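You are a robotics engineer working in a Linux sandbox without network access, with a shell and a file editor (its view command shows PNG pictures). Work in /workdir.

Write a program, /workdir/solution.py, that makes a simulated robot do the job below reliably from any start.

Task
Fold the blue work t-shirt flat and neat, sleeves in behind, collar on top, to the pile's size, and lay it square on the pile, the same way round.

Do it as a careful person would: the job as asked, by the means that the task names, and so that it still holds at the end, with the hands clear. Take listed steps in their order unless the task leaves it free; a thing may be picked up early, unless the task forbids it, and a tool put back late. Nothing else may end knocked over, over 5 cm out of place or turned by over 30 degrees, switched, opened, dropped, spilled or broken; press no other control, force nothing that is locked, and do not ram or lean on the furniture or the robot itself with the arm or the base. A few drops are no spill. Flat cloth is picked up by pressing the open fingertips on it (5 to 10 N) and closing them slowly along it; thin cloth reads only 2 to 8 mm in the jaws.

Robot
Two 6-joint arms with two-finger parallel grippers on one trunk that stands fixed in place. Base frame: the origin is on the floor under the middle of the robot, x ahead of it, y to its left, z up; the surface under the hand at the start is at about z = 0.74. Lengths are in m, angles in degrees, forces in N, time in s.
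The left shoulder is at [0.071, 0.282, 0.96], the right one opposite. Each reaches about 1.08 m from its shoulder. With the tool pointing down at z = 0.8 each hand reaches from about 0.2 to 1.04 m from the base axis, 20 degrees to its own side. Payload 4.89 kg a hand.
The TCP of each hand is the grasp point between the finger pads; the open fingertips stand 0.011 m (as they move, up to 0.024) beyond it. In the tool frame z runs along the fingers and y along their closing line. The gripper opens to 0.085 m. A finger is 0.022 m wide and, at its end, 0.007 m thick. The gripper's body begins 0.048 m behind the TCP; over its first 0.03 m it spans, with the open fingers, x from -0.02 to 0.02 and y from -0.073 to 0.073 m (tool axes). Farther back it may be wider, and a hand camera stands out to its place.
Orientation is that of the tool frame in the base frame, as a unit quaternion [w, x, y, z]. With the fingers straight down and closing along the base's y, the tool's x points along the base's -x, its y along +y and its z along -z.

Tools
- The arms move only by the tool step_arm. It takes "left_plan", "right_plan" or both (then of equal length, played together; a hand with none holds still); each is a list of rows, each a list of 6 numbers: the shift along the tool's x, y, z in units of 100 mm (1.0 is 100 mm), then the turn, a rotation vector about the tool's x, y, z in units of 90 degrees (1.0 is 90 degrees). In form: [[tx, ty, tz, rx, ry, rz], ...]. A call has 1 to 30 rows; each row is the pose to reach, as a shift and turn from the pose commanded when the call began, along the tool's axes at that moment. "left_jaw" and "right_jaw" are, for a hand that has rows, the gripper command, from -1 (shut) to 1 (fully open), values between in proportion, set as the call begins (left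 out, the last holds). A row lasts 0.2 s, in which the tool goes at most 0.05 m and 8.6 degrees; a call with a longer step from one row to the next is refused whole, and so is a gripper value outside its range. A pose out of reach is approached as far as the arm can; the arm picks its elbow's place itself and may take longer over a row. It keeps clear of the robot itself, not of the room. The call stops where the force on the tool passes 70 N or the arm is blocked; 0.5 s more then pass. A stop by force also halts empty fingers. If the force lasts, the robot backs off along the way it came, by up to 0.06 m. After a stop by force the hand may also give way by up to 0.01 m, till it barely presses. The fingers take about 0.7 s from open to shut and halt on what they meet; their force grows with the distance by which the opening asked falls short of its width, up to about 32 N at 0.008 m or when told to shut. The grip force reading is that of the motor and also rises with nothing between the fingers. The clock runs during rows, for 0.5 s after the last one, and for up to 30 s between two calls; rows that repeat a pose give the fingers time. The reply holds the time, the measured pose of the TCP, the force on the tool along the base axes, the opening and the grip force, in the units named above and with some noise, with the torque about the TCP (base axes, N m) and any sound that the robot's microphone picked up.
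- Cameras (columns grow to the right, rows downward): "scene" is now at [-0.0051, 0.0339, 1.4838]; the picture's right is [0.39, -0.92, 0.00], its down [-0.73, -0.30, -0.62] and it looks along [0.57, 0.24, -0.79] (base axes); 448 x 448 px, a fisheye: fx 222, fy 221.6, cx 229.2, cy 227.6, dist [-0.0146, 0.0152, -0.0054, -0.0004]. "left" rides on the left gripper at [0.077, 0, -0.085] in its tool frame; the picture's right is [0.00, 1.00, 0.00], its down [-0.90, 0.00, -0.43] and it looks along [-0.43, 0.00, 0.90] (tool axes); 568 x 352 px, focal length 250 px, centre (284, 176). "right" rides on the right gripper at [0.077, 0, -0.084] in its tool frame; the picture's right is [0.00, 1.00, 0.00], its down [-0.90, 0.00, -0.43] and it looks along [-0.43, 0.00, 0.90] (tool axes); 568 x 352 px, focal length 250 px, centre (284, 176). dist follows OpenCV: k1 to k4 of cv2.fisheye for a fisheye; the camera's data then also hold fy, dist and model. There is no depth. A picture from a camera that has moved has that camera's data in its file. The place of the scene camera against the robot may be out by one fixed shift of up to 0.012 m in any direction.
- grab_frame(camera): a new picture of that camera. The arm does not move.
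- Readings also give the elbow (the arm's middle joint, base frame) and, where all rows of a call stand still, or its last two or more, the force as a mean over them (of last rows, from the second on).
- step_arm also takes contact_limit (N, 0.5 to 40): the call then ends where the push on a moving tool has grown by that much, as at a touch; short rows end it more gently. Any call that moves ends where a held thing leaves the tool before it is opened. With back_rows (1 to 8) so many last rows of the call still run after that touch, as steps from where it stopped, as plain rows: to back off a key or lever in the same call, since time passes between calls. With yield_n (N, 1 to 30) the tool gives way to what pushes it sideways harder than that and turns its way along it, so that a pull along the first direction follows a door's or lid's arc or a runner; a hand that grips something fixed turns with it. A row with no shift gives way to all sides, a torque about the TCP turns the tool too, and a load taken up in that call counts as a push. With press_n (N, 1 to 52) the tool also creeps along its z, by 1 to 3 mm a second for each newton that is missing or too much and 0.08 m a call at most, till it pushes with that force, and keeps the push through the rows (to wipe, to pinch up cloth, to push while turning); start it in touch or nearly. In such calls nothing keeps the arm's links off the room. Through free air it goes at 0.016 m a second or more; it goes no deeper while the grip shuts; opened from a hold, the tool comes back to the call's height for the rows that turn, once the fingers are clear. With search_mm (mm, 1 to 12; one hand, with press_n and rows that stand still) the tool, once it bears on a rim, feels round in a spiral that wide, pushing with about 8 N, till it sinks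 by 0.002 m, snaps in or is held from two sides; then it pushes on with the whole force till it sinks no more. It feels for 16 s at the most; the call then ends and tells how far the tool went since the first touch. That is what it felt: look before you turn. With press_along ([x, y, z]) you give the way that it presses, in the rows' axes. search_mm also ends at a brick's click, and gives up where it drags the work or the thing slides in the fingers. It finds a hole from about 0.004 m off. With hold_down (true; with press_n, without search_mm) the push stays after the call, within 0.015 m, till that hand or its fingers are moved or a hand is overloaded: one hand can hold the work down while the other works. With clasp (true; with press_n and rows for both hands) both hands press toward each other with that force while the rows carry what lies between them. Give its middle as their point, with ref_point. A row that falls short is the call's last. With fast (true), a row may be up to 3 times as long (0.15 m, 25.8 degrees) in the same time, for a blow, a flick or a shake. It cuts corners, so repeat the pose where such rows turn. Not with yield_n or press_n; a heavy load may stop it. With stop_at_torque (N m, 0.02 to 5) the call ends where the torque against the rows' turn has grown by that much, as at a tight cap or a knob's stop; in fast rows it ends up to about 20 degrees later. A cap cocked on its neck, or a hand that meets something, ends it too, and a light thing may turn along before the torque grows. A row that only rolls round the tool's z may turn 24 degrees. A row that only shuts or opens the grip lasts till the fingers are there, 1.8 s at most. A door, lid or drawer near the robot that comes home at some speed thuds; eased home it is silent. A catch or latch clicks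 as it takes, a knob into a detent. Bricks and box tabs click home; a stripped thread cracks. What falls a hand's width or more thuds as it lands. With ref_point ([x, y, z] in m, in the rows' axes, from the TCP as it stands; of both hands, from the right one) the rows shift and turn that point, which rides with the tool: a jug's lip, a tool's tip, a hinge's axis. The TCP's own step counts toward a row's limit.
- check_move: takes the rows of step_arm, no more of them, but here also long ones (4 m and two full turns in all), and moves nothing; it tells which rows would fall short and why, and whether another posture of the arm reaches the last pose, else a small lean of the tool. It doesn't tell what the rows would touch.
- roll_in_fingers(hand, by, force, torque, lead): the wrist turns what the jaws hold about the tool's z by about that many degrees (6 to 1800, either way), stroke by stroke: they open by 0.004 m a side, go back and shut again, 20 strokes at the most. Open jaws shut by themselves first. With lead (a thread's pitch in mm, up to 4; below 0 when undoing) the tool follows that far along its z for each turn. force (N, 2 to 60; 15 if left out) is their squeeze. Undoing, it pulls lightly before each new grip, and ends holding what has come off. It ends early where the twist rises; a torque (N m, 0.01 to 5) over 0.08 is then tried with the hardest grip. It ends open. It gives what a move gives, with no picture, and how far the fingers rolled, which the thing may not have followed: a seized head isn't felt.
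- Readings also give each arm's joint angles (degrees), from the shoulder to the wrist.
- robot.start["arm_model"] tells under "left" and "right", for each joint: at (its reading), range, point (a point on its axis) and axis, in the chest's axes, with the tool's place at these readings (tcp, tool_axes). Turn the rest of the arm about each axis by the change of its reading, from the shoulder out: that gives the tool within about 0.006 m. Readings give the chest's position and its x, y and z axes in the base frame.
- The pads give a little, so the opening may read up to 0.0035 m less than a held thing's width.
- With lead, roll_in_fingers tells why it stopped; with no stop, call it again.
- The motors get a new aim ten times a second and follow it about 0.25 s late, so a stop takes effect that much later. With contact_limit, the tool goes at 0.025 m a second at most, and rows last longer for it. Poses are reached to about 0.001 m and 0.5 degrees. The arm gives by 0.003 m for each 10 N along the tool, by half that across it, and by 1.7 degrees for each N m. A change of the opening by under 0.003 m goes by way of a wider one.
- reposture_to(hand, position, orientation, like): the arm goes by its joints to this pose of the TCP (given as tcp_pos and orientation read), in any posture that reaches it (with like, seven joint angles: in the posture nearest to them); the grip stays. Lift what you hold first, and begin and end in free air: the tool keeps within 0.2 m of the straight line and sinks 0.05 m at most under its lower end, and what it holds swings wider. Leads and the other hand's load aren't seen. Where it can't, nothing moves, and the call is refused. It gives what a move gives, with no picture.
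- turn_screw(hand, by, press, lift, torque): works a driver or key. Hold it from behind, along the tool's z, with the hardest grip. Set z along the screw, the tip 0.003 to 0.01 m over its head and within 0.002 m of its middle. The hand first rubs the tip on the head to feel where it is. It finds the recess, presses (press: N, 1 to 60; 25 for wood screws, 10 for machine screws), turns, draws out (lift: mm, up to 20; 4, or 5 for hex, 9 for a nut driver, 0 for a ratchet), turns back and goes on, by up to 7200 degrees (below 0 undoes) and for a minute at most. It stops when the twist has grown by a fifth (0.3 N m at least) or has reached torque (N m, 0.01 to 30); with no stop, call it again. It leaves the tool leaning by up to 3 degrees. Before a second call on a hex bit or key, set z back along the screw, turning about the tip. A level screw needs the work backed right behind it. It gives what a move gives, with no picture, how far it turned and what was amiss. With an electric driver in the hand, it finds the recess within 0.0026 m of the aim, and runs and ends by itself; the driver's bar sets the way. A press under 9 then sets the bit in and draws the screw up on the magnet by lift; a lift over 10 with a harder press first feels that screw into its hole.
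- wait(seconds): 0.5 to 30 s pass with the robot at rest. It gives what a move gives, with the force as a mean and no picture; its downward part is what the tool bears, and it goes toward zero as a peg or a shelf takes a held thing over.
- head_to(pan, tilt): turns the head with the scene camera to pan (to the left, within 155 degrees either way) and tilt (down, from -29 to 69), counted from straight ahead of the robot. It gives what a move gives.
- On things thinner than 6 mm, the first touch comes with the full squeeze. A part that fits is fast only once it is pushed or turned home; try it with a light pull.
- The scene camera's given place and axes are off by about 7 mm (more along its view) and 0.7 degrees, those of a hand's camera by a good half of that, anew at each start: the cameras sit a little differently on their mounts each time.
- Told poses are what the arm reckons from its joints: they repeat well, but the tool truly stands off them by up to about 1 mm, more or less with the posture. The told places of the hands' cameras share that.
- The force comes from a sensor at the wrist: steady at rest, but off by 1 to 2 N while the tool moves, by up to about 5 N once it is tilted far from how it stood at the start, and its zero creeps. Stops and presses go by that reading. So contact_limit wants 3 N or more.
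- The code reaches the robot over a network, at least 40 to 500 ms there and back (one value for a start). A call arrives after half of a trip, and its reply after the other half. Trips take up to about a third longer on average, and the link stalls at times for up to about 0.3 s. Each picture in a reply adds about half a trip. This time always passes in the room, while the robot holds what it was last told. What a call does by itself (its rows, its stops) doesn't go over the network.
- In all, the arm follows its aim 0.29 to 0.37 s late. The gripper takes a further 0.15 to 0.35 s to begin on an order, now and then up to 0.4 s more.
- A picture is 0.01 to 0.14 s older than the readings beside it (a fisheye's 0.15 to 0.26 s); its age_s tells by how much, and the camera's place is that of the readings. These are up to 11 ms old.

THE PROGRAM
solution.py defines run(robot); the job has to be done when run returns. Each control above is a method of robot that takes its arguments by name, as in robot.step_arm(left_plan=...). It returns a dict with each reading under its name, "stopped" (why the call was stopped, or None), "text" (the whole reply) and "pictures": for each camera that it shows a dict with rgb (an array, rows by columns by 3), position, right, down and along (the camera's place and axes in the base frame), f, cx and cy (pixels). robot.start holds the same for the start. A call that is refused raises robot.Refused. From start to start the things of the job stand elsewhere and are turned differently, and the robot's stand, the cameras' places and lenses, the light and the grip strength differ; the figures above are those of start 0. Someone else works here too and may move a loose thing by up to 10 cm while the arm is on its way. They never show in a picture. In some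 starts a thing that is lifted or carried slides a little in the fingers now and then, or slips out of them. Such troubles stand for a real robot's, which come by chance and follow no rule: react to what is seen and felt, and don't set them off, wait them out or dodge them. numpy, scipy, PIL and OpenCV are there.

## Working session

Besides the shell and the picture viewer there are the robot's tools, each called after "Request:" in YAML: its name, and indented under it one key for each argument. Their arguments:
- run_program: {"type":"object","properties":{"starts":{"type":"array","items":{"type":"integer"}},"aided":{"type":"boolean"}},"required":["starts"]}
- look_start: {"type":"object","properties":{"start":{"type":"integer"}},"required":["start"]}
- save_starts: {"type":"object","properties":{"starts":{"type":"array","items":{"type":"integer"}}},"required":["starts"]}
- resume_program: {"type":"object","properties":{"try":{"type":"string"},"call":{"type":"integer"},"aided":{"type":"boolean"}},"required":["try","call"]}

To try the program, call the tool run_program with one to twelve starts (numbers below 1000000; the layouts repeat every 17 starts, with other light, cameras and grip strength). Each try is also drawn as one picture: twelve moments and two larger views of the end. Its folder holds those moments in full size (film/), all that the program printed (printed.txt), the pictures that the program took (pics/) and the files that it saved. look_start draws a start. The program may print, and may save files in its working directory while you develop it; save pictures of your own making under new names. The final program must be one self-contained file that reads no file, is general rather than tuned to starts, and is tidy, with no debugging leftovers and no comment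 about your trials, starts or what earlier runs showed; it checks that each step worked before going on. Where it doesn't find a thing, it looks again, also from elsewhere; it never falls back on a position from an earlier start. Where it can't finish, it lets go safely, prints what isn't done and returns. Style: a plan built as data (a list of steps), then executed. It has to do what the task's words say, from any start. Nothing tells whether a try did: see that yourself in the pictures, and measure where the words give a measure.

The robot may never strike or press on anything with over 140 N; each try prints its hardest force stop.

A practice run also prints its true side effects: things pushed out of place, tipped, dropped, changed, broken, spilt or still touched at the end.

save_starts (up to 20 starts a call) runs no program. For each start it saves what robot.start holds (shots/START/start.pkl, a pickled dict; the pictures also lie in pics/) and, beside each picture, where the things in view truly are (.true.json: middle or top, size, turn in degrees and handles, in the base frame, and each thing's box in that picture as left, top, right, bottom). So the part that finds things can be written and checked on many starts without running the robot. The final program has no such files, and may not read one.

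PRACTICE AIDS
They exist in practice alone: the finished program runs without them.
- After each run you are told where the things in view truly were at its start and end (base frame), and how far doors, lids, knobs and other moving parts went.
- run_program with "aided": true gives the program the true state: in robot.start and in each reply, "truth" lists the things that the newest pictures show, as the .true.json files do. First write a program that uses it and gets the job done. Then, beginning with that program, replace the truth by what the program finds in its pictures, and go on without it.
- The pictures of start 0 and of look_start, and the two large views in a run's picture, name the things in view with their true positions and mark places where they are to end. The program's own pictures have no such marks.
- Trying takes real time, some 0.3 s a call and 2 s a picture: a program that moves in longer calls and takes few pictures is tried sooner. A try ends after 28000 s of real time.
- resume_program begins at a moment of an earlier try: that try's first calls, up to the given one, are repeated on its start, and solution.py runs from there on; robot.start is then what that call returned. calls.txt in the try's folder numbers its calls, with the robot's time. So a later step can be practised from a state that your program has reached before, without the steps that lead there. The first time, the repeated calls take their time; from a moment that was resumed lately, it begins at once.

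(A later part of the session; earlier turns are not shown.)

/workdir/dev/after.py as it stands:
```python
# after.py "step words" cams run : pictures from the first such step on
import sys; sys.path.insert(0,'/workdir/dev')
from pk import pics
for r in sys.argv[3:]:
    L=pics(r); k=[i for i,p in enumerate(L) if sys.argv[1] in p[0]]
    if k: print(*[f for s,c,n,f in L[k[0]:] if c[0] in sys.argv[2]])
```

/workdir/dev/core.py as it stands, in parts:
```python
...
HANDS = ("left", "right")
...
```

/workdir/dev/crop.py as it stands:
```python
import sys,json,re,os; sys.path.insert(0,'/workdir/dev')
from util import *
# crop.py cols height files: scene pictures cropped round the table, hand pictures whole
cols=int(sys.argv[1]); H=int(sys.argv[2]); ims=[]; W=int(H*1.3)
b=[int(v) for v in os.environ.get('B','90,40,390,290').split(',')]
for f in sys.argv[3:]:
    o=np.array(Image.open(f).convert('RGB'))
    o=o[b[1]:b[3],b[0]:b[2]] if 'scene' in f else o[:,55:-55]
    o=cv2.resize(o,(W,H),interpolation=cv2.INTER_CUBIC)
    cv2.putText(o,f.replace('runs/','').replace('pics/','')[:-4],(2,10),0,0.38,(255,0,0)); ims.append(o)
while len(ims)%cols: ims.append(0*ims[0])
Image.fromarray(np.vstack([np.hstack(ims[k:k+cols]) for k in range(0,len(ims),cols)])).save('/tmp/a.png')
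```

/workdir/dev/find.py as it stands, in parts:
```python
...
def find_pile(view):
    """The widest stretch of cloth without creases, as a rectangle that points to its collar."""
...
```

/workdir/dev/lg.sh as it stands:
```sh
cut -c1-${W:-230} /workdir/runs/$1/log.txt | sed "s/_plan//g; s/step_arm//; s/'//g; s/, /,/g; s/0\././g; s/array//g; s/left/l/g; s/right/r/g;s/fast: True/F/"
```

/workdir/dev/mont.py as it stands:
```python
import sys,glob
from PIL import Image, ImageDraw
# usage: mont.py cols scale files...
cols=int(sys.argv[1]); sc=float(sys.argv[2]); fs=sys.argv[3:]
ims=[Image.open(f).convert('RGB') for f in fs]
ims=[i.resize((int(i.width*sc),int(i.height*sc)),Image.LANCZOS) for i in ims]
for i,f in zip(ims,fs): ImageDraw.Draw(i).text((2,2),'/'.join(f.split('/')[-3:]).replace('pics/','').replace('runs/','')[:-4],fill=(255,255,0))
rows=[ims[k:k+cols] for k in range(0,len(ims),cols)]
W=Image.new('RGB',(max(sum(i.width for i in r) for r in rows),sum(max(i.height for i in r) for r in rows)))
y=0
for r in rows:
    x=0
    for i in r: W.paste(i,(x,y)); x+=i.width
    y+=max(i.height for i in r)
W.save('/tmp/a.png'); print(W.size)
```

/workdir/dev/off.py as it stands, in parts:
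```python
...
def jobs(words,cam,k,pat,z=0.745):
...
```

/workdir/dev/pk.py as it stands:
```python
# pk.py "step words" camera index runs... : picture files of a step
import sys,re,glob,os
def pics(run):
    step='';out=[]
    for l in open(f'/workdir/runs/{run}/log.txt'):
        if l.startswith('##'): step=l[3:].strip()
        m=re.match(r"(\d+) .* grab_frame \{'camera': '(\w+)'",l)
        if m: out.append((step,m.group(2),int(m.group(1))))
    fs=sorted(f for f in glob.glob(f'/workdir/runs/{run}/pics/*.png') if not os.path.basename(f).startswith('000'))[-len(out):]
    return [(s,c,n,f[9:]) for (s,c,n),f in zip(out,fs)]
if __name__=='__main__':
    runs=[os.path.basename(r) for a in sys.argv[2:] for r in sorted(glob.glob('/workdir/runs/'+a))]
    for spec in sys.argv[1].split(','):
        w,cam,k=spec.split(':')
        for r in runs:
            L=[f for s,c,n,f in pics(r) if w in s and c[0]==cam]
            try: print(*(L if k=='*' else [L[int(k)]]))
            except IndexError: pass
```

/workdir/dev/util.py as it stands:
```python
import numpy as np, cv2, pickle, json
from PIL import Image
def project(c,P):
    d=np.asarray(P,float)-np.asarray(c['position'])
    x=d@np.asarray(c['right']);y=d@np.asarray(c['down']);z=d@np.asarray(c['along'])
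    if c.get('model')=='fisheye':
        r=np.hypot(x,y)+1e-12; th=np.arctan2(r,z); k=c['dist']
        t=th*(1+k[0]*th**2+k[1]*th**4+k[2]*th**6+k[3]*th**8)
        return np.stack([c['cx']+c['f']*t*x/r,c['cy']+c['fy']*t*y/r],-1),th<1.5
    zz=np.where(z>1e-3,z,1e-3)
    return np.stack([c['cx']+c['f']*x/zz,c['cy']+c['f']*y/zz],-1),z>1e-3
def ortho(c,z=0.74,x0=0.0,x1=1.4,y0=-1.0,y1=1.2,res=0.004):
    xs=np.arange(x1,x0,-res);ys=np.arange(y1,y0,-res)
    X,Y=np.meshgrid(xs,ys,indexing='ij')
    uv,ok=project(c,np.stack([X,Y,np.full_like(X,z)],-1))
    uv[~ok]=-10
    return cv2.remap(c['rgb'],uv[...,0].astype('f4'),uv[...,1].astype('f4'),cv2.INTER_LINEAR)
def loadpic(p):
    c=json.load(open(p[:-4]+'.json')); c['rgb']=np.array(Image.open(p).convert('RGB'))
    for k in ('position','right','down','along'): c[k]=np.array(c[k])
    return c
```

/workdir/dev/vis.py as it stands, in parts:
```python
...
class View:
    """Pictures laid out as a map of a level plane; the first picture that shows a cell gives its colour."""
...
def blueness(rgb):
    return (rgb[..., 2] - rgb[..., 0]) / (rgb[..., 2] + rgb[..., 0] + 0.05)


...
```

View /tmp/a.png

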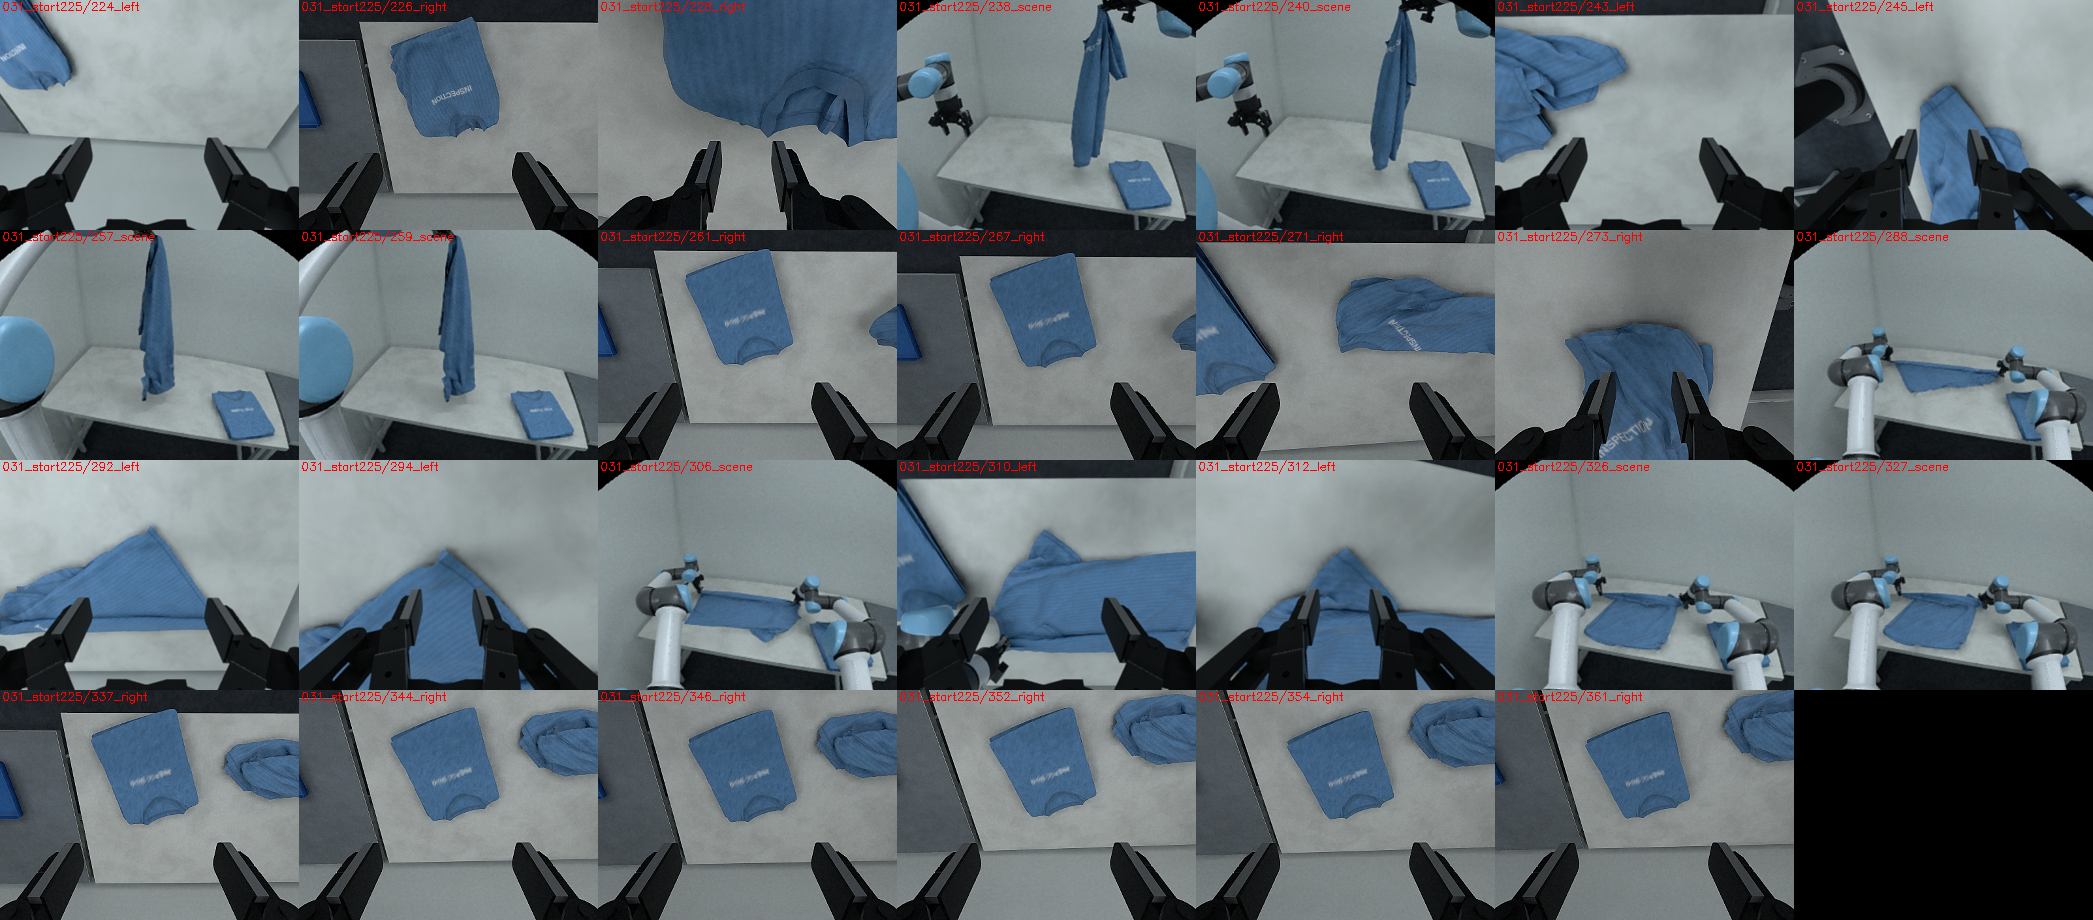

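```bash
cd /workdir; rm -f /tmp/a.png; B=60,10,400,290 python3 dev/crop.py 6 270 $(python3 dev/after.py "again" slr 031_start232 | cut -d' ' -f3-22); W=200 sh dev/lg.sh 031_start232 | sed -n '/again/,$p' | grep -E "press_n|^##|r: 1,l: 1" | cut -c1-170
```

```text
## pinch a corner of the shirt again
172 [1915r 286.0s]  {press_n: 4.9,r: 1,r_jaw: -1.0} r:[.729,-.38,.811] F[.0,-.2,5.1] w.0038 
183 [2110r 313.3s]  {r: 1,l: 1} l:[.45,.45,1.14] F[-.1,.9,-.2] w.0851 r:[.55,-.35,1.0] F[-.1,1.4,-.4] w.0032 
191 [2182r 327.1s]  {press_n: 5.4,l: 1,l_jaw: -1.0} l:[.485,.125,.767] F[-1.4,.8,4.5] w.0035 
## let the shirt hang out
## bring the pile within reach of both hands
## spread the shirt by its diagonal
207 [2361r 357.1s]  {press_n: 5.9,r: 1,r_jaw: -1.0} r:[.547,-.02,.768] F[1.8,.2,5.2] w.0048 
210 [2396r 363.0s]  {r: 1,l: 1} l:[.382,.518,1.34] F[-.5,-.2,-1.1] w.0035 r:[.382,-.041,1.34] F[.2,1.2,-.4] w.0045 
211 [2401r 364.1s]  {r: 1,l: 1} l:[.382,.543,1.34] F[-.2,-.3,-.7] w.0035 r:[.382,-.066,1.339] F[.3,2.2,-.1] w.0045 
212 [2406r 365.1s]  {r: 1,l: 1} l:[.382,.569,1.34] F[.7,-.5,-1.6] w.0035 r:[.382,-.09,1.339] F[.1,1.0,-.7] w.0045 
213 [2411r 366.1s]  {r: 1,l: 1} l:[.382,.594,1.34] F[-.2,-.9,-.8] w.0035 r:[.382,-.115,1.339] F[.4,1.7,-.5] w.0045 
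## spread the shirt by its sleeves
225 [2523r 385.1s]  {press_n: 6.0,l: 1,l_jaw: -1.0} l:[.613,.301,.769] F[1.1,1.3,6.7] w.0048 
228 [2575r 391.8s]  {r: 1,l: 1} l:[.381,.532,1.338] F[-.1,-4.1,-1.1] w.0048 r:[.383,-.054,1.34] F[.7,4.5,-1.1] w.0045 
239 [2687r 409.8s]  {press_n: 5.5,l: 1,l_jaw: -1.0} l:[.549,.48,.769] F[1.0,.4,4.8] w.0045 
242 [2737r 416.7s]  {r: 1,l: 1} l:[.381,.561,1.339] F[.0,-.4,-1.1] w.0038 r:[.383,-.082,1.34] F[.7,1.6,-1.3] w.0045 
243 [2743r 417.7s]  {r: 1,l: 1} l:[.381,.578,1.339] F[.4,-1.3,-.7] w.0038 r:[.383,-.099,1.34] F[.6,1.8,-1.0] w.0045 
244 [2750r 418.8s]  {r: 1,l: 1} l:[.381,.584,1.339] F[.0,-1.7,-1.6] w.0038 r:[.383,-.105,1.34] F[.5,2.4,-1.6] w.0045 
## pinch the hem
## put the shirt down and clear the hands
## push the pile back to its place
```

View /tmp/a.png

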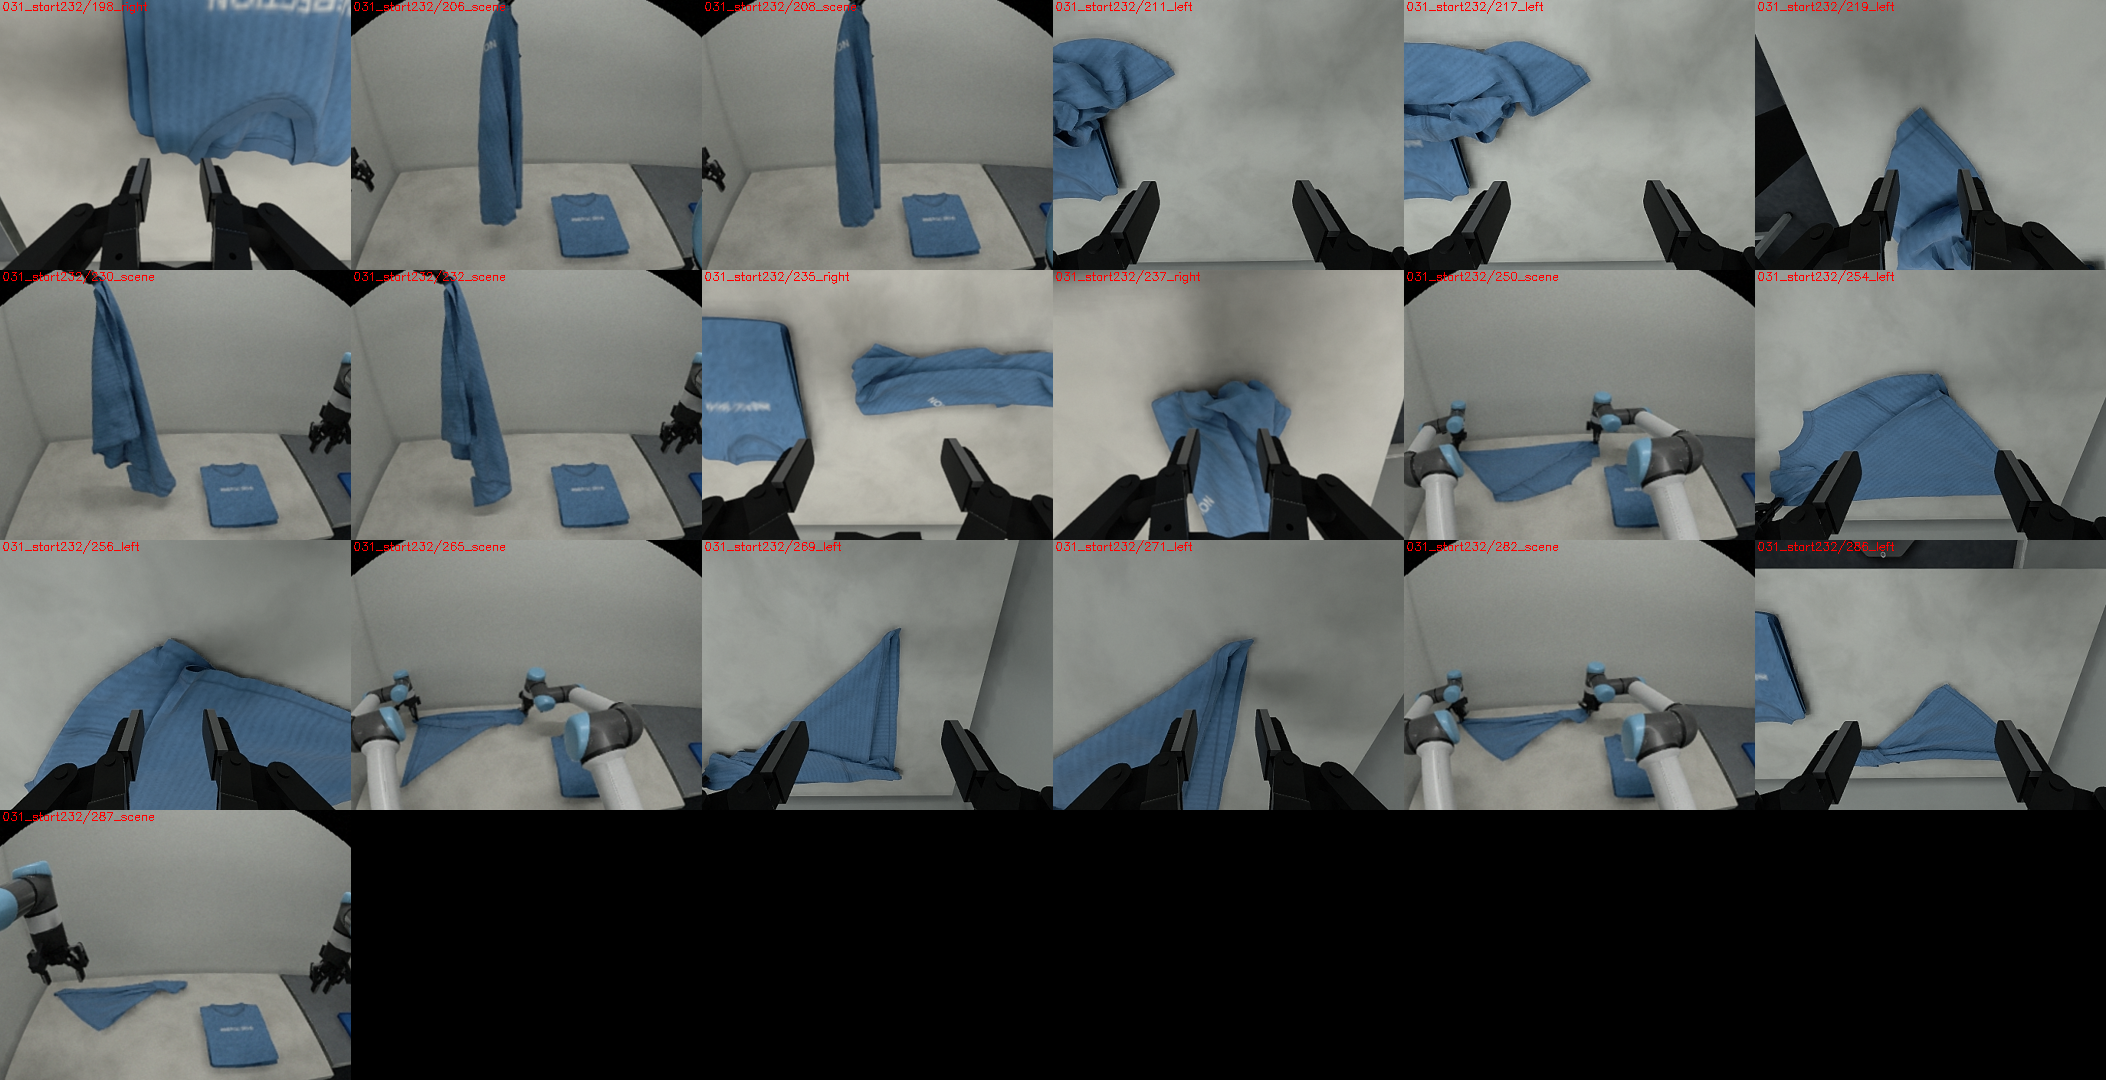

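```bash
cd /workdir
cat dev/off.py dev/util.py; cat > /tmp/c.py <<'E'
import sys,pickle; sys.path.insert(0,'/workdir/dev')
from off import *
def fingertips(camera):
    rgb=camera["rgb"].astype(np.float32); red=rgb[...,0]
    rgb/=np.median(rgb[red>=np.percentile(red,80)],axis=0)
    smooth=cv2.GaussianBlur(rgb,(0,0),1.5)
    labels=ndimage.label((smooth[...,2]<0.45)&(blueness(smooth)<0.15))[0]
    f=np.isin(labels,labels[-1][labels[-1]>0]); f[:int(camera['cy'])]=False
    v,u=np.nonzero(f); out=[]
    for s in (-1,1):
        k=np.argmin(np.where(s*(u-camera['cx'])>0,v+.5*s*u,1e9)); out.append((u[k],v[k]))
    return np.array(out)
ims=[]
for k in range(17):
    S=pickle.load(open(f'/workdir/shots/{k}/start.pkl','rb'))
    for h in HANDS:
        c=S['pictures'][h]; t=fingertips(c); print(k,h[0],t.ravel(),t[1,0]-t[0,0],round(c['f'],1),c['cx'],c['cy'],c.get('dist'),end=' | ')
        for p in t:
            im=c['rgb'][p[1]-15:p[1]+25,p[0]-20:p[0]+20].copy()
            if im.shape==(40,40,3): im[15,20]=(255,0,0); ims.append(cv2.resize(im,(160,160),interpolation=0))
    print()
while len(ims)%12: ims.append(0*ims[0])
from PIL import Image
Image.fromarray(np.vstack([np.hstack(ims[k:k+12]) for k in range(0,len(ims),12)])).save('/tmp/a.png')
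E
rm -f /tmp/a.png; python3 /tmp/c.py
```

```text
# offline helpers: rebuild a job's view from a logged picture
import sys,re,glob,os; sys.path.insert(0,'/workdir'); sys.path.insert(0,'/workdir/dev')
import numpy as np, cv2
from PIL import Image
from util import loadpic
from pk import pics
import solution as S
from solution import *
def state(run,n):
    st=None
    for l in open(f'/workdir/runs/{run}/log.txt'):
        if l.startswith('@') and int(l.split()[1])<n: st=eval(l.split(' ',2)[2])
    return st
def jobs(words,cam,k,pat,z=0.745):
    for r in sorted(sum([glob.glob('/workdir/runs/'+p) for p in pat.split()],[])):
        r=os.path.basename(r)
        L=[(n,f) for s,c,n,f in pics(r) if words in s and c[0]==cam]
        for n,f in (L if k=='*' else L[k:k+1 or None]):
            st=state(r,n)
            j=Job.__new__(Job); T,P=st[1],st[2]; j.table=Table(*T); j.pile=Frame(P[:2],P[2],np.array(P[3:5]))
            j.cam=loadpic('/workdir/'+f)
            j.view=View([j.cam],(T[0]-0.06,T[2]),(T[1]+0.03,T[3]+0.03),z); j.name=f[5:-4].replace('pics/','')
            yield j
def show(ims,cols,scale=1):
    h=max(i.shape[0] for i in ims); w=max(i.shape[1] for i in ims); out=[]
    for i in ims:
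        i=np.asarray(i,float)
        if i.ndim==2: i=np.dstack([i]*3)
        o=np.zeros((h,w,3),np.uint8); o[:i.shape[0],:i.shape[1]]=np.clip(i[::-1,::-1]*230,0,255); out.append(o)
    while len(out)%cols: out.append(0*out[0])
    o=np.vstack([np.hstack(out[k:k+cols]) for k in range(0,len(out),cols)])
    Image.fromarray(cv2.resize(o,None,fx=scale,fy=scale,interpolation=cv2.INTER_AREA if scale<1 else cv2.INTER_CUBIC)).save('/tmp/a.png')
import numpy as np, cv2, pickle, json
from PIL import Image
def project(c,P):
    d=np.asarray(P,float)-np.asarray(c['position'])
    x=d@np.asarray(c['right']);y=d@np.asarray(c['down']);z=d@np.asarray(c['along'])
    if c.get('model')=='fisheye':
        r=np.hypot(x,y)+1e-12; th=np.arctan2(r,z); k=c['dist']
        t=th*(1+k[0]*th**2+k[1]*th**4+k[2]*th**6+k[3]*th**8)
        return np.stack([c['cx']+c['f']*t*x/r,c['cy']+c['fy']*t*y/r],-1),th<1.5
    zz=np.where(z>1e-3,z,1e-3)
    return np.stack([c['cx']+c['f']*x/zz,c['cy']+c['f']*y/zz],-1),z>1e-3
def ortho(c,z=0.74,x0=0.0,x1=1.4,y0=-1.0,y1=1.2,res=0.004):
    xs=np.arange(x1,x0,-res);ys=np.arange(y1,y0,-res)
    X,Y=np.meshgrid(xs,ys,indexing='ij')
    uv,ok=project(c,np.stack([X,Y,np.full_like(X,z)],-1))
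    uv[~ok]=-10
    return cv2.remap(c['rgb'],uv[...,0].astype('f4'),uv[...,1].astype('f4'),cv2.INTER_LINEAR)
def loadpic(p):
    c=json.load(open(p[:-4]+'.json')); c['rgb']=np.array(Image.open(p).convert('RGB'))
    for k in ('position','right','down','along'): c[k]=np.array(c[k])
    return c
0 l [192 224 375 223] 183 249.6 284.0 176.0 None | 0 r [176 221 368 221] 192 249.6 284.0 176.0 None | 
1 l [186 211 381 211] 195 249.6 284.0 176.0 None | 1 r [189 213 383 213] 194 249.6 284.0 176.0 None | 
2 l [188 223 389 225] 201 249.6 284.0 176.0 None | 2 r [191 225 379 224] 188 249.6 284.0 176.0 None | 
3 l [194 224 374 222] 180 249.6 284.0 176.0 None | 3 r [197 218 387 217] 190 249.6 284.0 176.0 None | 
4 l [191 214 374 214] 183 249.6 284.0 176.0 None | 4 r [196 217 372 215] 176 249.6 284.0 176.0 None | 
5 l [180 228 369 227] 189 249.6 284.0 176.0 None | 5 r [176 221 377 222] 201 249.6 284.0 176.0 None | 
6 l [184 217 378 217] 194 249.6 284.0 176.0 None | 6 r [184 222 373 222] 189 249.6 284.0 176.0 None | 
7 l [186 231 398 232] 212 249.6 284.0 176.0 None | 7 r [178 224 358 221] 180 249.6 284.0 176.0 None | 
8 l [188 221 385 219] 197 249.6 284.0 176.0 None | 8 r [195 228 379 228] 184 249.6 284.0 176.0 None | 
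9 l [196 222 370 222] 174 249.6 284.0 176.0 None | 9 r [191 223 378 223] 187 249.6 284.0 176.0 None | 
10 l [196 223 372 221] 176 249.6 284.0 176.0 None | 10 r [184 226 376 225] 192 249.6 284.0 176.0 None | 
11 l [188 220 375 220] 187 249.6 284.0 176.0 None | 11 r [185 217 384 216] 199 249.6 284.0 176.0 None | 
12 l [194 224 376 225] 182 249.6 284.0 176.0 None | 12 r [178 222 373 221] 195 249.6 284.0 176.0 None | 
13 l [193 221 383 220] 190 249.6 284.0 176.0 None | 13 r [185 225 378 222] 193 249.6 284.0 176.0 None | 
14 l [176 216 372 216] 196 249.6 284.0 176.0 None | 14 r [186 219 363 219] 177 249.6 284.0 176.0 None | 
15 l [186 223 372 223] 186 249.6 284.0 176.0 None | 15 r [195 222 388 220] 193 249.6 284.0 176.0 None | 
16 l [181 228 378 229] 197 249.6 284.0 176.0 None | 16 r [187 224 376 225] 189 249.6 284.0 176.0 None | 
```

View /tmp/a.png

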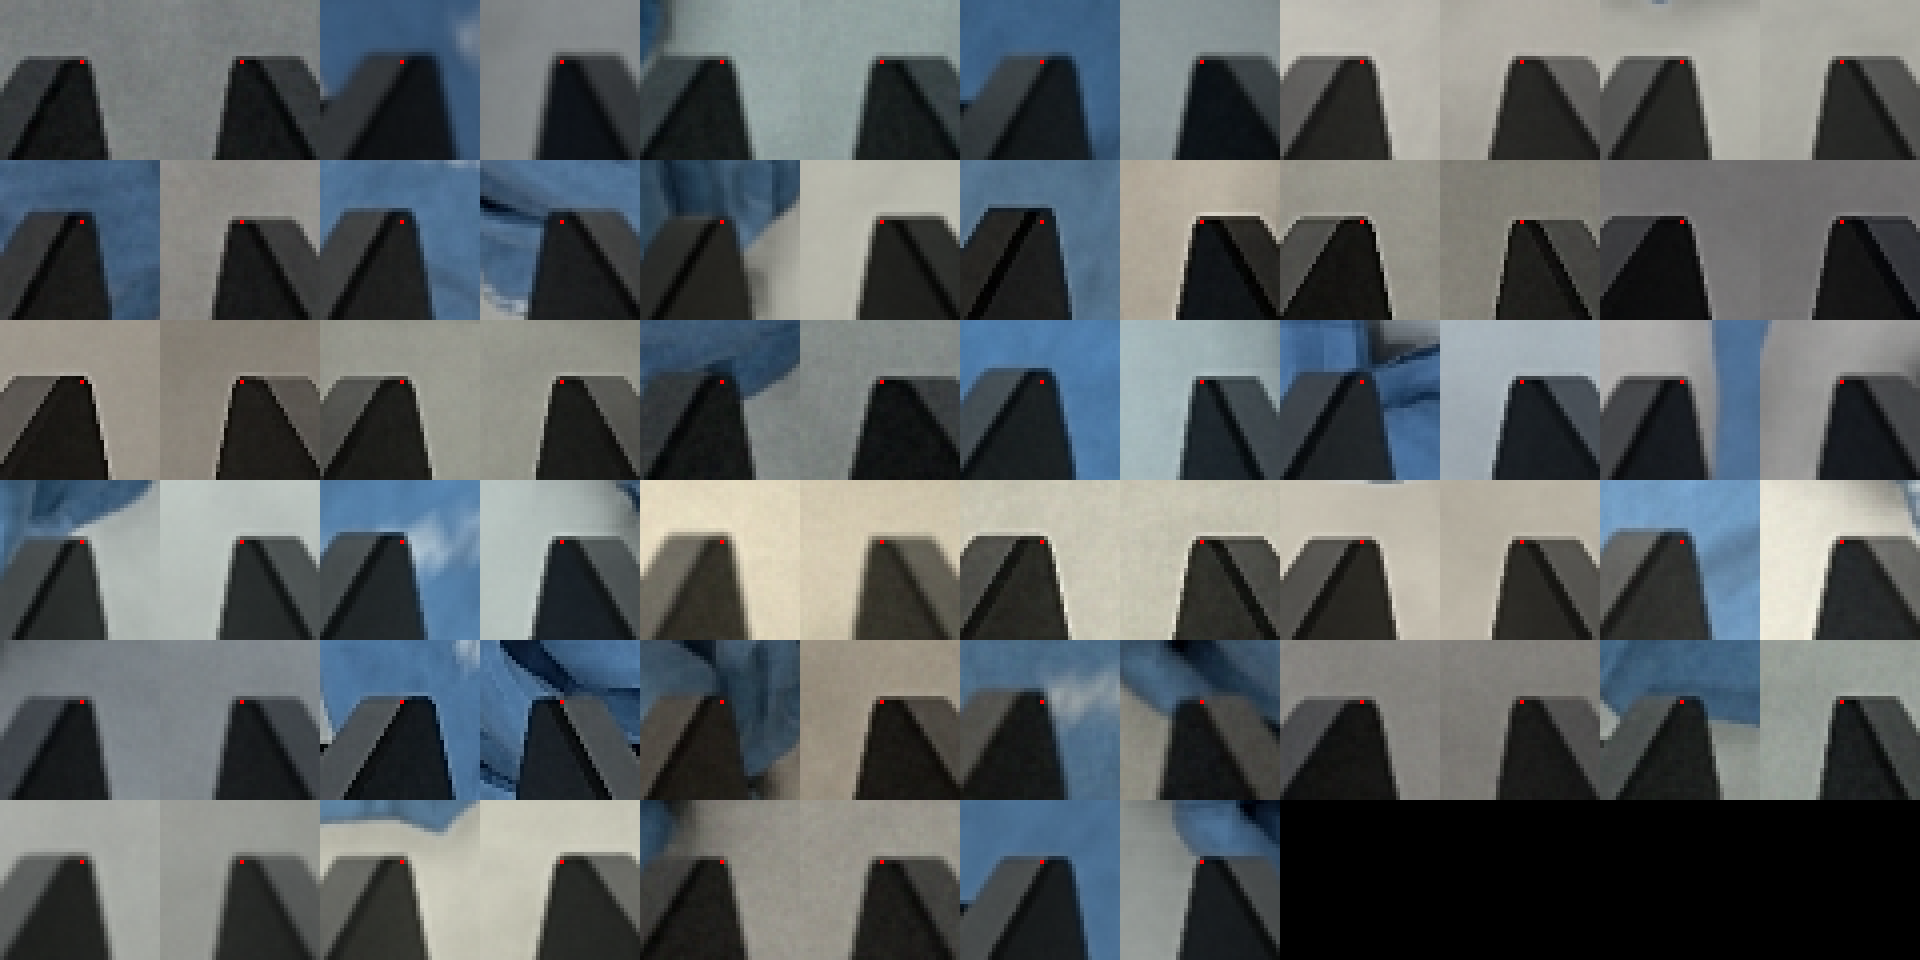

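```bash
cd /workdir; cat > /tmp/c.py <<'E'
import sys,pickle,json; sys.path.insert(0,'/workdir/dev')
from off import *
def fingertips(camera):
    rgb=camera["rgb"].astype(np.float32); red=rgb[...,0]
    rgb/=np.median(rgb[red>=np.percentile(red,80)],axis=0)
    smooth=cv2.GaussianBlur(rgb,(0,0),1.0)
    labels=ndimage.label((smooth[...,2]<0.42)&(smooth[...,2]-smooth[...,0]<0.14))[0]
    f=np.isin(labels,labels[-1][labels[-1]>0]); f[:int(camera['cy'])]=False
    v,u=np.nonzero(f); out=[]
    for s in (-1,1):
        k=np.argmin(np.where(s*(u-camera['cx'])>0,v+.8*s*u,1e9)); out.append((u[k],v[k]))
    return np.array(out)
for k in range(0,17,4):
    S0=pickle.load(open(f'/workdir/shots/{k}/start.pkl','rb'))
    for h in HANDS:
        c=S0['pictures'][h]; w,x,y,z=S0[h+'_orientation']; R=Rotation.from_quat([x,y,z,w]).as_matrix()
        print(k,h,(np.array(c['position'])-S0[h+'_tcp_pos'])@R*1000,np.array(c['along'])@R,np.array(c['right'])@R)
CAM=(np.array(c['position'])-S0[h+'_tcp_pos'])@R; AX=np.array([c['right'],c['down'],c['along']])@R
def offset(c):
    t=fingertips(c); rays=np.c_[(t-[c['cx'],c['cy']])/c['f'],[1,1]]
    seen=rays.mean(0)*0.086/np.ptp(rays[:,0])
    return AX@(np.array([.011,0,.011])-CAM)-seen
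rows=[]
for j in jobs("","r",-1,"zzz"): pass
for r in sorted(glob.glob('/workdir/runs/0[23][0169]_*')):
    r=os.path.basename(r)
    if r<'026': continue
    L=[f for s,c,n,f in pics(r) if 'measure' in s and c=='right']
    if not L: continue
    c=loadpic('/workdir/'+L[-1]); o=offset(c); lay=int(r.split('start')[1])%17
    T=[t for t in json.load(open(glob.glob(f'/workdir/shots/{lay}/pics/*scene*.true.json')[0]))['things'] if 'folded' in t['name']]
    m=np.array(T[0]['centre'][:2]); res=[]
    for corr in (0,1):
        cc=dict(c,position=c['position']+corr*o@np.array([c['right'],c['down'],c['along']]))
        p=find_pile(View([cc],m-.4,m+.4,.764)); res+=[*(p.origin-m)*1000,*p.size*1000]
    rows.append([*o*1000,*res]); print(r,np.round(rows[-1]).astype(int))
print(np.mean(rows,0).round(1)); print(np.std(rows,0).round(1))
E
python3 /tmp/c.py
```

```text
0 left [ 76.1   0.3 -84.5] [-0.431 -0.001  0.902] [-0.002  1.     0.   ]
0 right [ 77.    0.1 -83.5] [-0.431 -0.002  0.902] [-0.003  1.     0.   ]
4 left [ 77.7  -0.7 -84. ] [-0.431 -0.002  0.902] [-0.001  1.     0.001]
4 right [ 76.332   0.2   -83.853] [-0.43  -0.002  0.903] [-0.002  1.     0.001]
8 left [ 76.    0.4 -84.1] [-0.43   0.001  0.903] [-0.001  1.    -0.001]
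8 right [ 77.4    -0.033 -83.7  ] [-0.43  -0.     0.903] [-0.002  1.    -0.   ]
12 left [ 75.8   0.5 -84.2] [-0.43  -0.002  0.903] [-0.001  1.     0.001]
12 right [ 77.3   0.  -83.2] [-0.431 -0.001  0.902] [-0.     1.     0.001]
16 left [ 77.869   0.1   -84.444] [-0.431 -0.001  0.902] [-0.     1.     0.001]
16 right [ 76.533  -0.2   -83.753] [-0.43  -0.     0.903] [-0.001  1.     0.   ]
026_start51 [ -3  -6  -9  -2  -3 356 271 -10  -6 360 273]
026_start53 [  0   0   5  -8  -8 361 277  -7  -8 358 274]
026_start55 [  2  -2   1  -7 -12 361 274  -9 -10 359 273]
026_start56 [ -4  -4  -4  -4   1 358 273  -9  -3 359 274]
026_start60 [ -1  -9  -4   3  -2 361 273  -7  -3 360 272]
026_start61 [ -1  -2   0  -8   0 357 275  -9  -1 357 273]
026_start62 [ 11   9  28   0  -5 364 280  13   6 351 268]
026_start66 [  7  10  19   3  -2 356 272  16   6 348 266]
029_start69 [  6   8  13   4   3 357 273  14   9 351 268]
029_start71 [  6   7  12   1  -6 365 281  11   0 360 276]
029_start75 [  3   6   1   1 -11 363 275   8  -8 364 276]
029_start76 [ -3   3  -5 -15   1 356 276 -12  -2 359 278]
029_start80 [  1  -4  -4  -5  -2 357 276  -9  -1 357 277]
029_start81 [ 11  10  17  -7  -6 355 270   7   4 349 266]
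029_start82 [  2  -1   2 -10  -6 360 277 -11  -5 358 275]
029_start84 [  2   1  -2 -14  -6 358 274 -12  -4 360 274]
030_start201 [  3   0  -3  -9  -3 358 275 -10   0 359 276]
030_start204 [  5  -2   9  -9 -16 364 277 -10 -11 359 273]
030_start206 [ -1  -1   3 -10   0 358 276 -10  -1 355 274]
030_start208 [  1   9   7 -12  -3 360 273  -1  -1 360 272]
030_start210 [  4  -5  -6  -4  -4 355 274 -11  -1 356 275]
030_start212 [ 11  10  22 -11  -3 357 278   7   9 351 274]
030_start215 [ 10  10  29  -4  -4 361 277  11   5 347 266]
030_start216 [  3  -1   4 -13  -2 359 276 -12   0 356 276]
031_start218 [ -1  -8  -4   1   2 360 277  -8   0 359 277]
031_start221 [ -1   0 -10  -6  -2 353 267  -8  -3 358 271]
031_start223 [  6   3   6  -3  -5 360 276   2   1 357 274]
031_start225 [  1  -5  13  -9  -9 369 280 -11  -8 360 273]
031_start227 [  2   0  -4  -7  -6 357 275  -8  -4 359 276]
031_start229 [ 10  10  24 -11   0 358 278   7  11 352 274]
031_start232 [  0  -3  -8  -5  -5 355 270  -9  -4 357 273]
031_start233 [ -2  -1  -2  -6  -2 358 276  -6  -4 358 277]
[  2.8   1.3   4.8  -5.8  -3.9 359.  275.1  -3.4  -1.1 356.7 273.2]
[ 4.4  5.8 10.6  5.   4.   3.4  2.9  9.1  5.4  4.   3.3]
```

```bash
cd /workdir; rm -f /tmp/a.png; pk(){ python3 dev/pk.py "$@"; }; python3 dev/mont.py 4 0.8 $(pk "measure:r:-1" 026_start62 026_start66 029_start69 029_start81 030_start212 030_start215 031_start229 031_start223)
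```

```text
(1816, 562)
```

View /tmp/a.png

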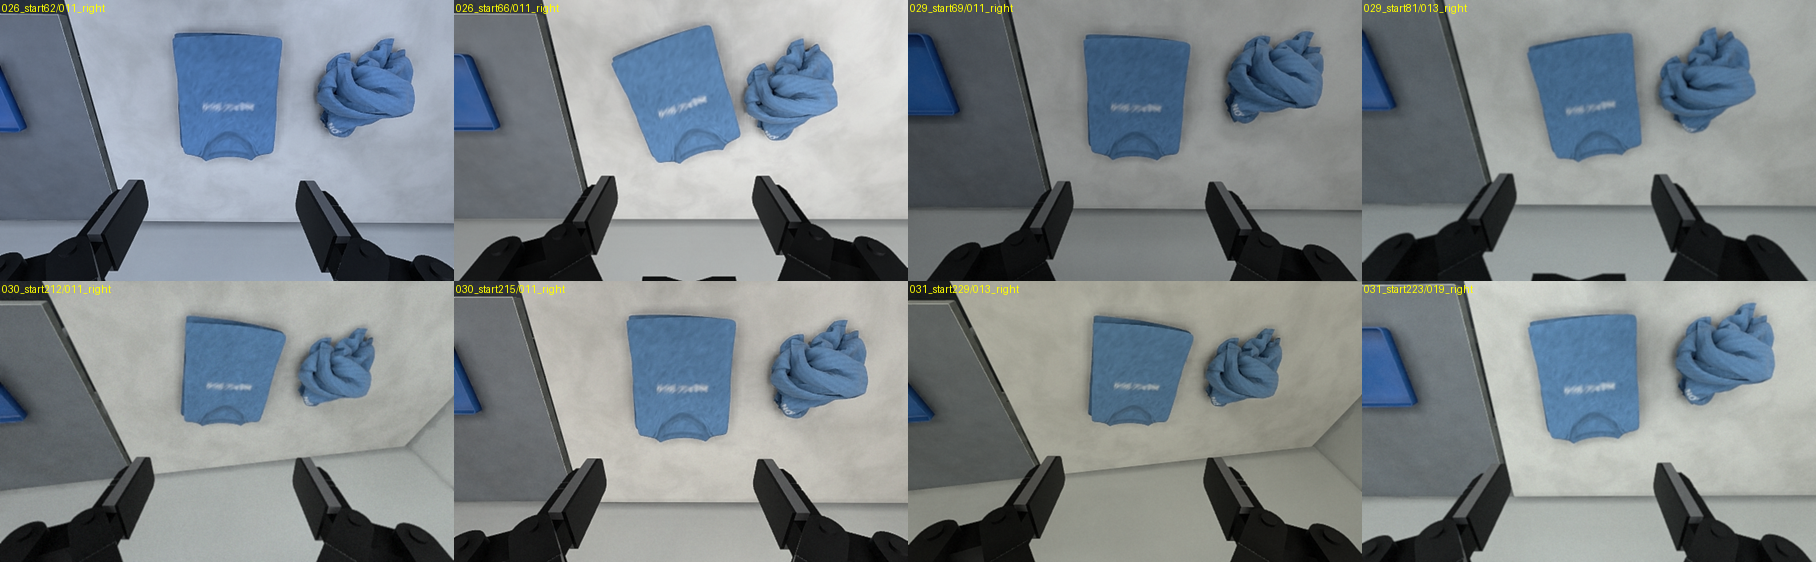

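```bash
cd /workdir; cat > /tmp/c.py <<'E'
import sys,pickle,json; sys.path.insert(0,'/workdir/dev')
from off import *
CAM=np.array([.0768,0,-.0838]); AX=np.array([[0,1,0],[-.9025,0,-.4305],[-.4305,0,.9025]])
def offset(c):
    rays=[]
    for side in (-1,1):
        tip=AX@(np.array([.011,side*.0425,.011])-CAM); u,v=np.round(tip[:2]/tip[2]*c['f']+[c['cx'],c['cy']]).astype(int)
        corner=np.pad(np.zeros((10,10),np.uint8),((10,0),(10,0)),constant_values=255)[:,::side]
        score=cv2.matchTemplate(c['rgb'][v-35:v+35,u-35:u+35,2],corner,cv2.TM_CCOEFF_NORMED)
        _,best,_,(du,dv)=cv2.minMaxLoc(score)
        rays.append([(u+du-25-c['cx'])/c['f'],(v+dv-25-c['cy'])/c['f'],1,best])
    rays=np.array(rays); seen=rays[:,:3].mean(0)*0.085/np.ptp(rays[:,0])
    return AX@(np.array([.011,0,.011])-CAM)-seen,rays[:,3].min()
rows=[]
for r in sorted(glob.glob('/workdir/runs/0[23][0169]_*')):
    r=os.path.basename(r)
    if r<'026': continue
    L=[f for s,c,n,f in pics(r) if 'measure' in s and c=='right']
    if not L: continue
    c=loadpic('/workdir/'+L[-1]); o,q=offset(c); lay=int(r.split('start')[1])%17
    c0=loadpic(glob.glob(f'/workdir/runs/{r}/pics/000_right.png')[0]); o0,q0=offset(c0)
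    T=[t for t in json.load(open(glob.glob(f'/workdir/shots/{lay}/pics/*scene*.true.json')[0]))['things'] if 'folded' in t['name']]
    m=np.array(T[0]['centre'][:2]); res=[]
    for corr in (0,1):
        cc=dict(c,position=c['position']+corr*o@np.array([c['right'],c['down'],c['along']]))
        p=find_pile(View([cc],m-.4,m+.4,.764)); res+=[*(p.origin-m)@p.axes.T*1000,*p.size*1000]
    rows.append([*o*1000,*res,p.angle-T[0]['yaw']-90]); print(r[4:],np.round(rows[-1]).astype(int),round(q,2),np.round((o0-o)*1000),round(q0,2))
print(np.mean(rows,0).round(1)); print(np.std(rows,0).round(1))
E
python3 /tmp/c.py
```

```text
start51 [ -4  -6 -11  -3  -2 356 271 -12  -3 360 273   0] 0.95 [0. 0. 0.] 0.95
start53 [ -1   0   3  -9  -7 361 277  -8  -9 359 277  -1] 0.96 [0. 0. 0.] 0.93
start55 [  2  -3   0 -10  -9 361 274 -13  -6 360 273   0] 0.73 [ 2.  6. -5.] 0.82
start56 [ -5  -4  -5  -4   2 358 273  -9  -2 360 276  -1] 0.96 [0. 0. 0.] 0.96
start60 [ -1  -9  -6   2  -3 361 273  -8  -1 362 273  -1] 0.88 [-0.  0.  1.] 0.95
start61 [ -1  -2  -3  -8   0 357 275 -10  -2 359 274   0] 0.96 [0. 0. 0.] 0.95
start62 [  3  -3   4   0  -5 364 280  -4  -2 362 275  -1] 0.95 [0. 0. 0.] 0.96
start66 [ -3  -3  -7   2  -2 356 272  -3  -3 360 275  -1] 0.96 [ 0. -0.  0.] 0.94
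start69 [ -3  -7 -10   3   3 357 273  -5   0 361 275  -1] 0.95 [0. 0. 0.] 0.95
start71 [ -6 -10 -20   2  -5 365 281 -11 -14 374 288  -1] 0.87 [ 9.  5. 24.] 0.94
start75 [  1  -8  -5   0 -11 363 275  -9  -9 363 273  -1] 0.63 [0. 0. 0.] 0.89
start76 [ -4   3  -7 -15  -1 356 276 -12  -4 360 279   0] 0.95 [0. 0. 0.] 0.95
start80 [  0  -4  -6  -5  -2 357 276 -11  -1 359 277   0] 0.96 [0. 0. 0.] 0.95
start81 [  3  -2  -7  -8  -5 355 270 -11  -2 358 274   0] 0.95 [  4.  -0. -10.] 0.85
start82 [  1  -1  -1  -8  -9 360 277 -10  -9 360 277   0] 0.94 [-0.  0.  1.] 0.92
start84 [  1   1  -4 -14  -5 358 274 -13  -4 360 276  -1] 0.95 [0. 0. 0.] 0.95
start201 [  2   0  -6  -8  -5 358 275 -11  -4 360 278   0] 0.94 [0. 0. 0.] 0.9
start204 [  4  -2   8 -13 -12 364 277 -13  -8 359 273   0] 0.86 [0. 0. 0.] 0.95
start206 [ -1  -1   1 -10   1 358 276 -10   0 357 274   0] 0.96 [0. 0. 0.] 0.96
start208 [ -2  -2  -2 -12   2 360 273 -15   1 360 273   0] 0.7 [  5.   1. -14.] 0.85
start210 [  3  -5  -8  -3  -5 355 274 -11  -4 358 276  -1] 0.96 [0. 0. 0.] 0.96
start212 [  2  -3  -4 -10  -4 357 278 -14  -2 358 279   0] 0.93 [-0.  0.  1.] 0.94
start215 [  1  -2   4  -4  -4 361 277  -5  -5 359 275  -1] 0.95 [0. 0. 0.] 0.95
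start216 [  2  -1   2 -13  -1 359 276 -13   1 359 276   0] 0.95 [  5.   4. -12.] 0.71
start218 [ -2  -8  -5   0   2 360 277  -8  -3 360 278   0] 0.95 [0. 0. 0.] 0.95
start221 [ -1   0 -12  -6   0 353 267  -9  -1 359 273   0] 0.95 [ 0. -0.  0.] 0.95
start223 [ -4 -11 -26  -3  -5 360 276 -20  -7 372 284   0] 0.76 [ 9.  6. 26.] 0.95
start225 [  1  -5  12 -11  -6 369 280 -14  -4 360 273   0] 0.89 [ 4.  7. -8.] 0.79
start227 [  1   0  -5  -5  -7 357 275  -6  -6 360 277  -1] 0.95 [0. 0. 0.] 0.88
start229 [  0  -2  -4 -10  -2 358 278 -14  -2 359 279  -1] 0.93 [-0.  0.  1.] 0.95
start232 [  0  -3  -9  -5  -5 355 270  -9  -5 357 275  -1] 0.96 [0. 0. 0.] 0.95
start233 [ -2  -1  -5  -6  -2 358 276  -7  -3 361 278   0] 0.95 [0. 0. 0.] 0.95
[ -0.3  -3.3  -4.5  -6.1  -3.6 359.  275.1 -10.3  -3.8 360.5 276.   -0.5]
[2.6 3.3 7.1 5.1 3.7 3.4 2.9 3.5 3.2 3.5 3.2 0.4]
```

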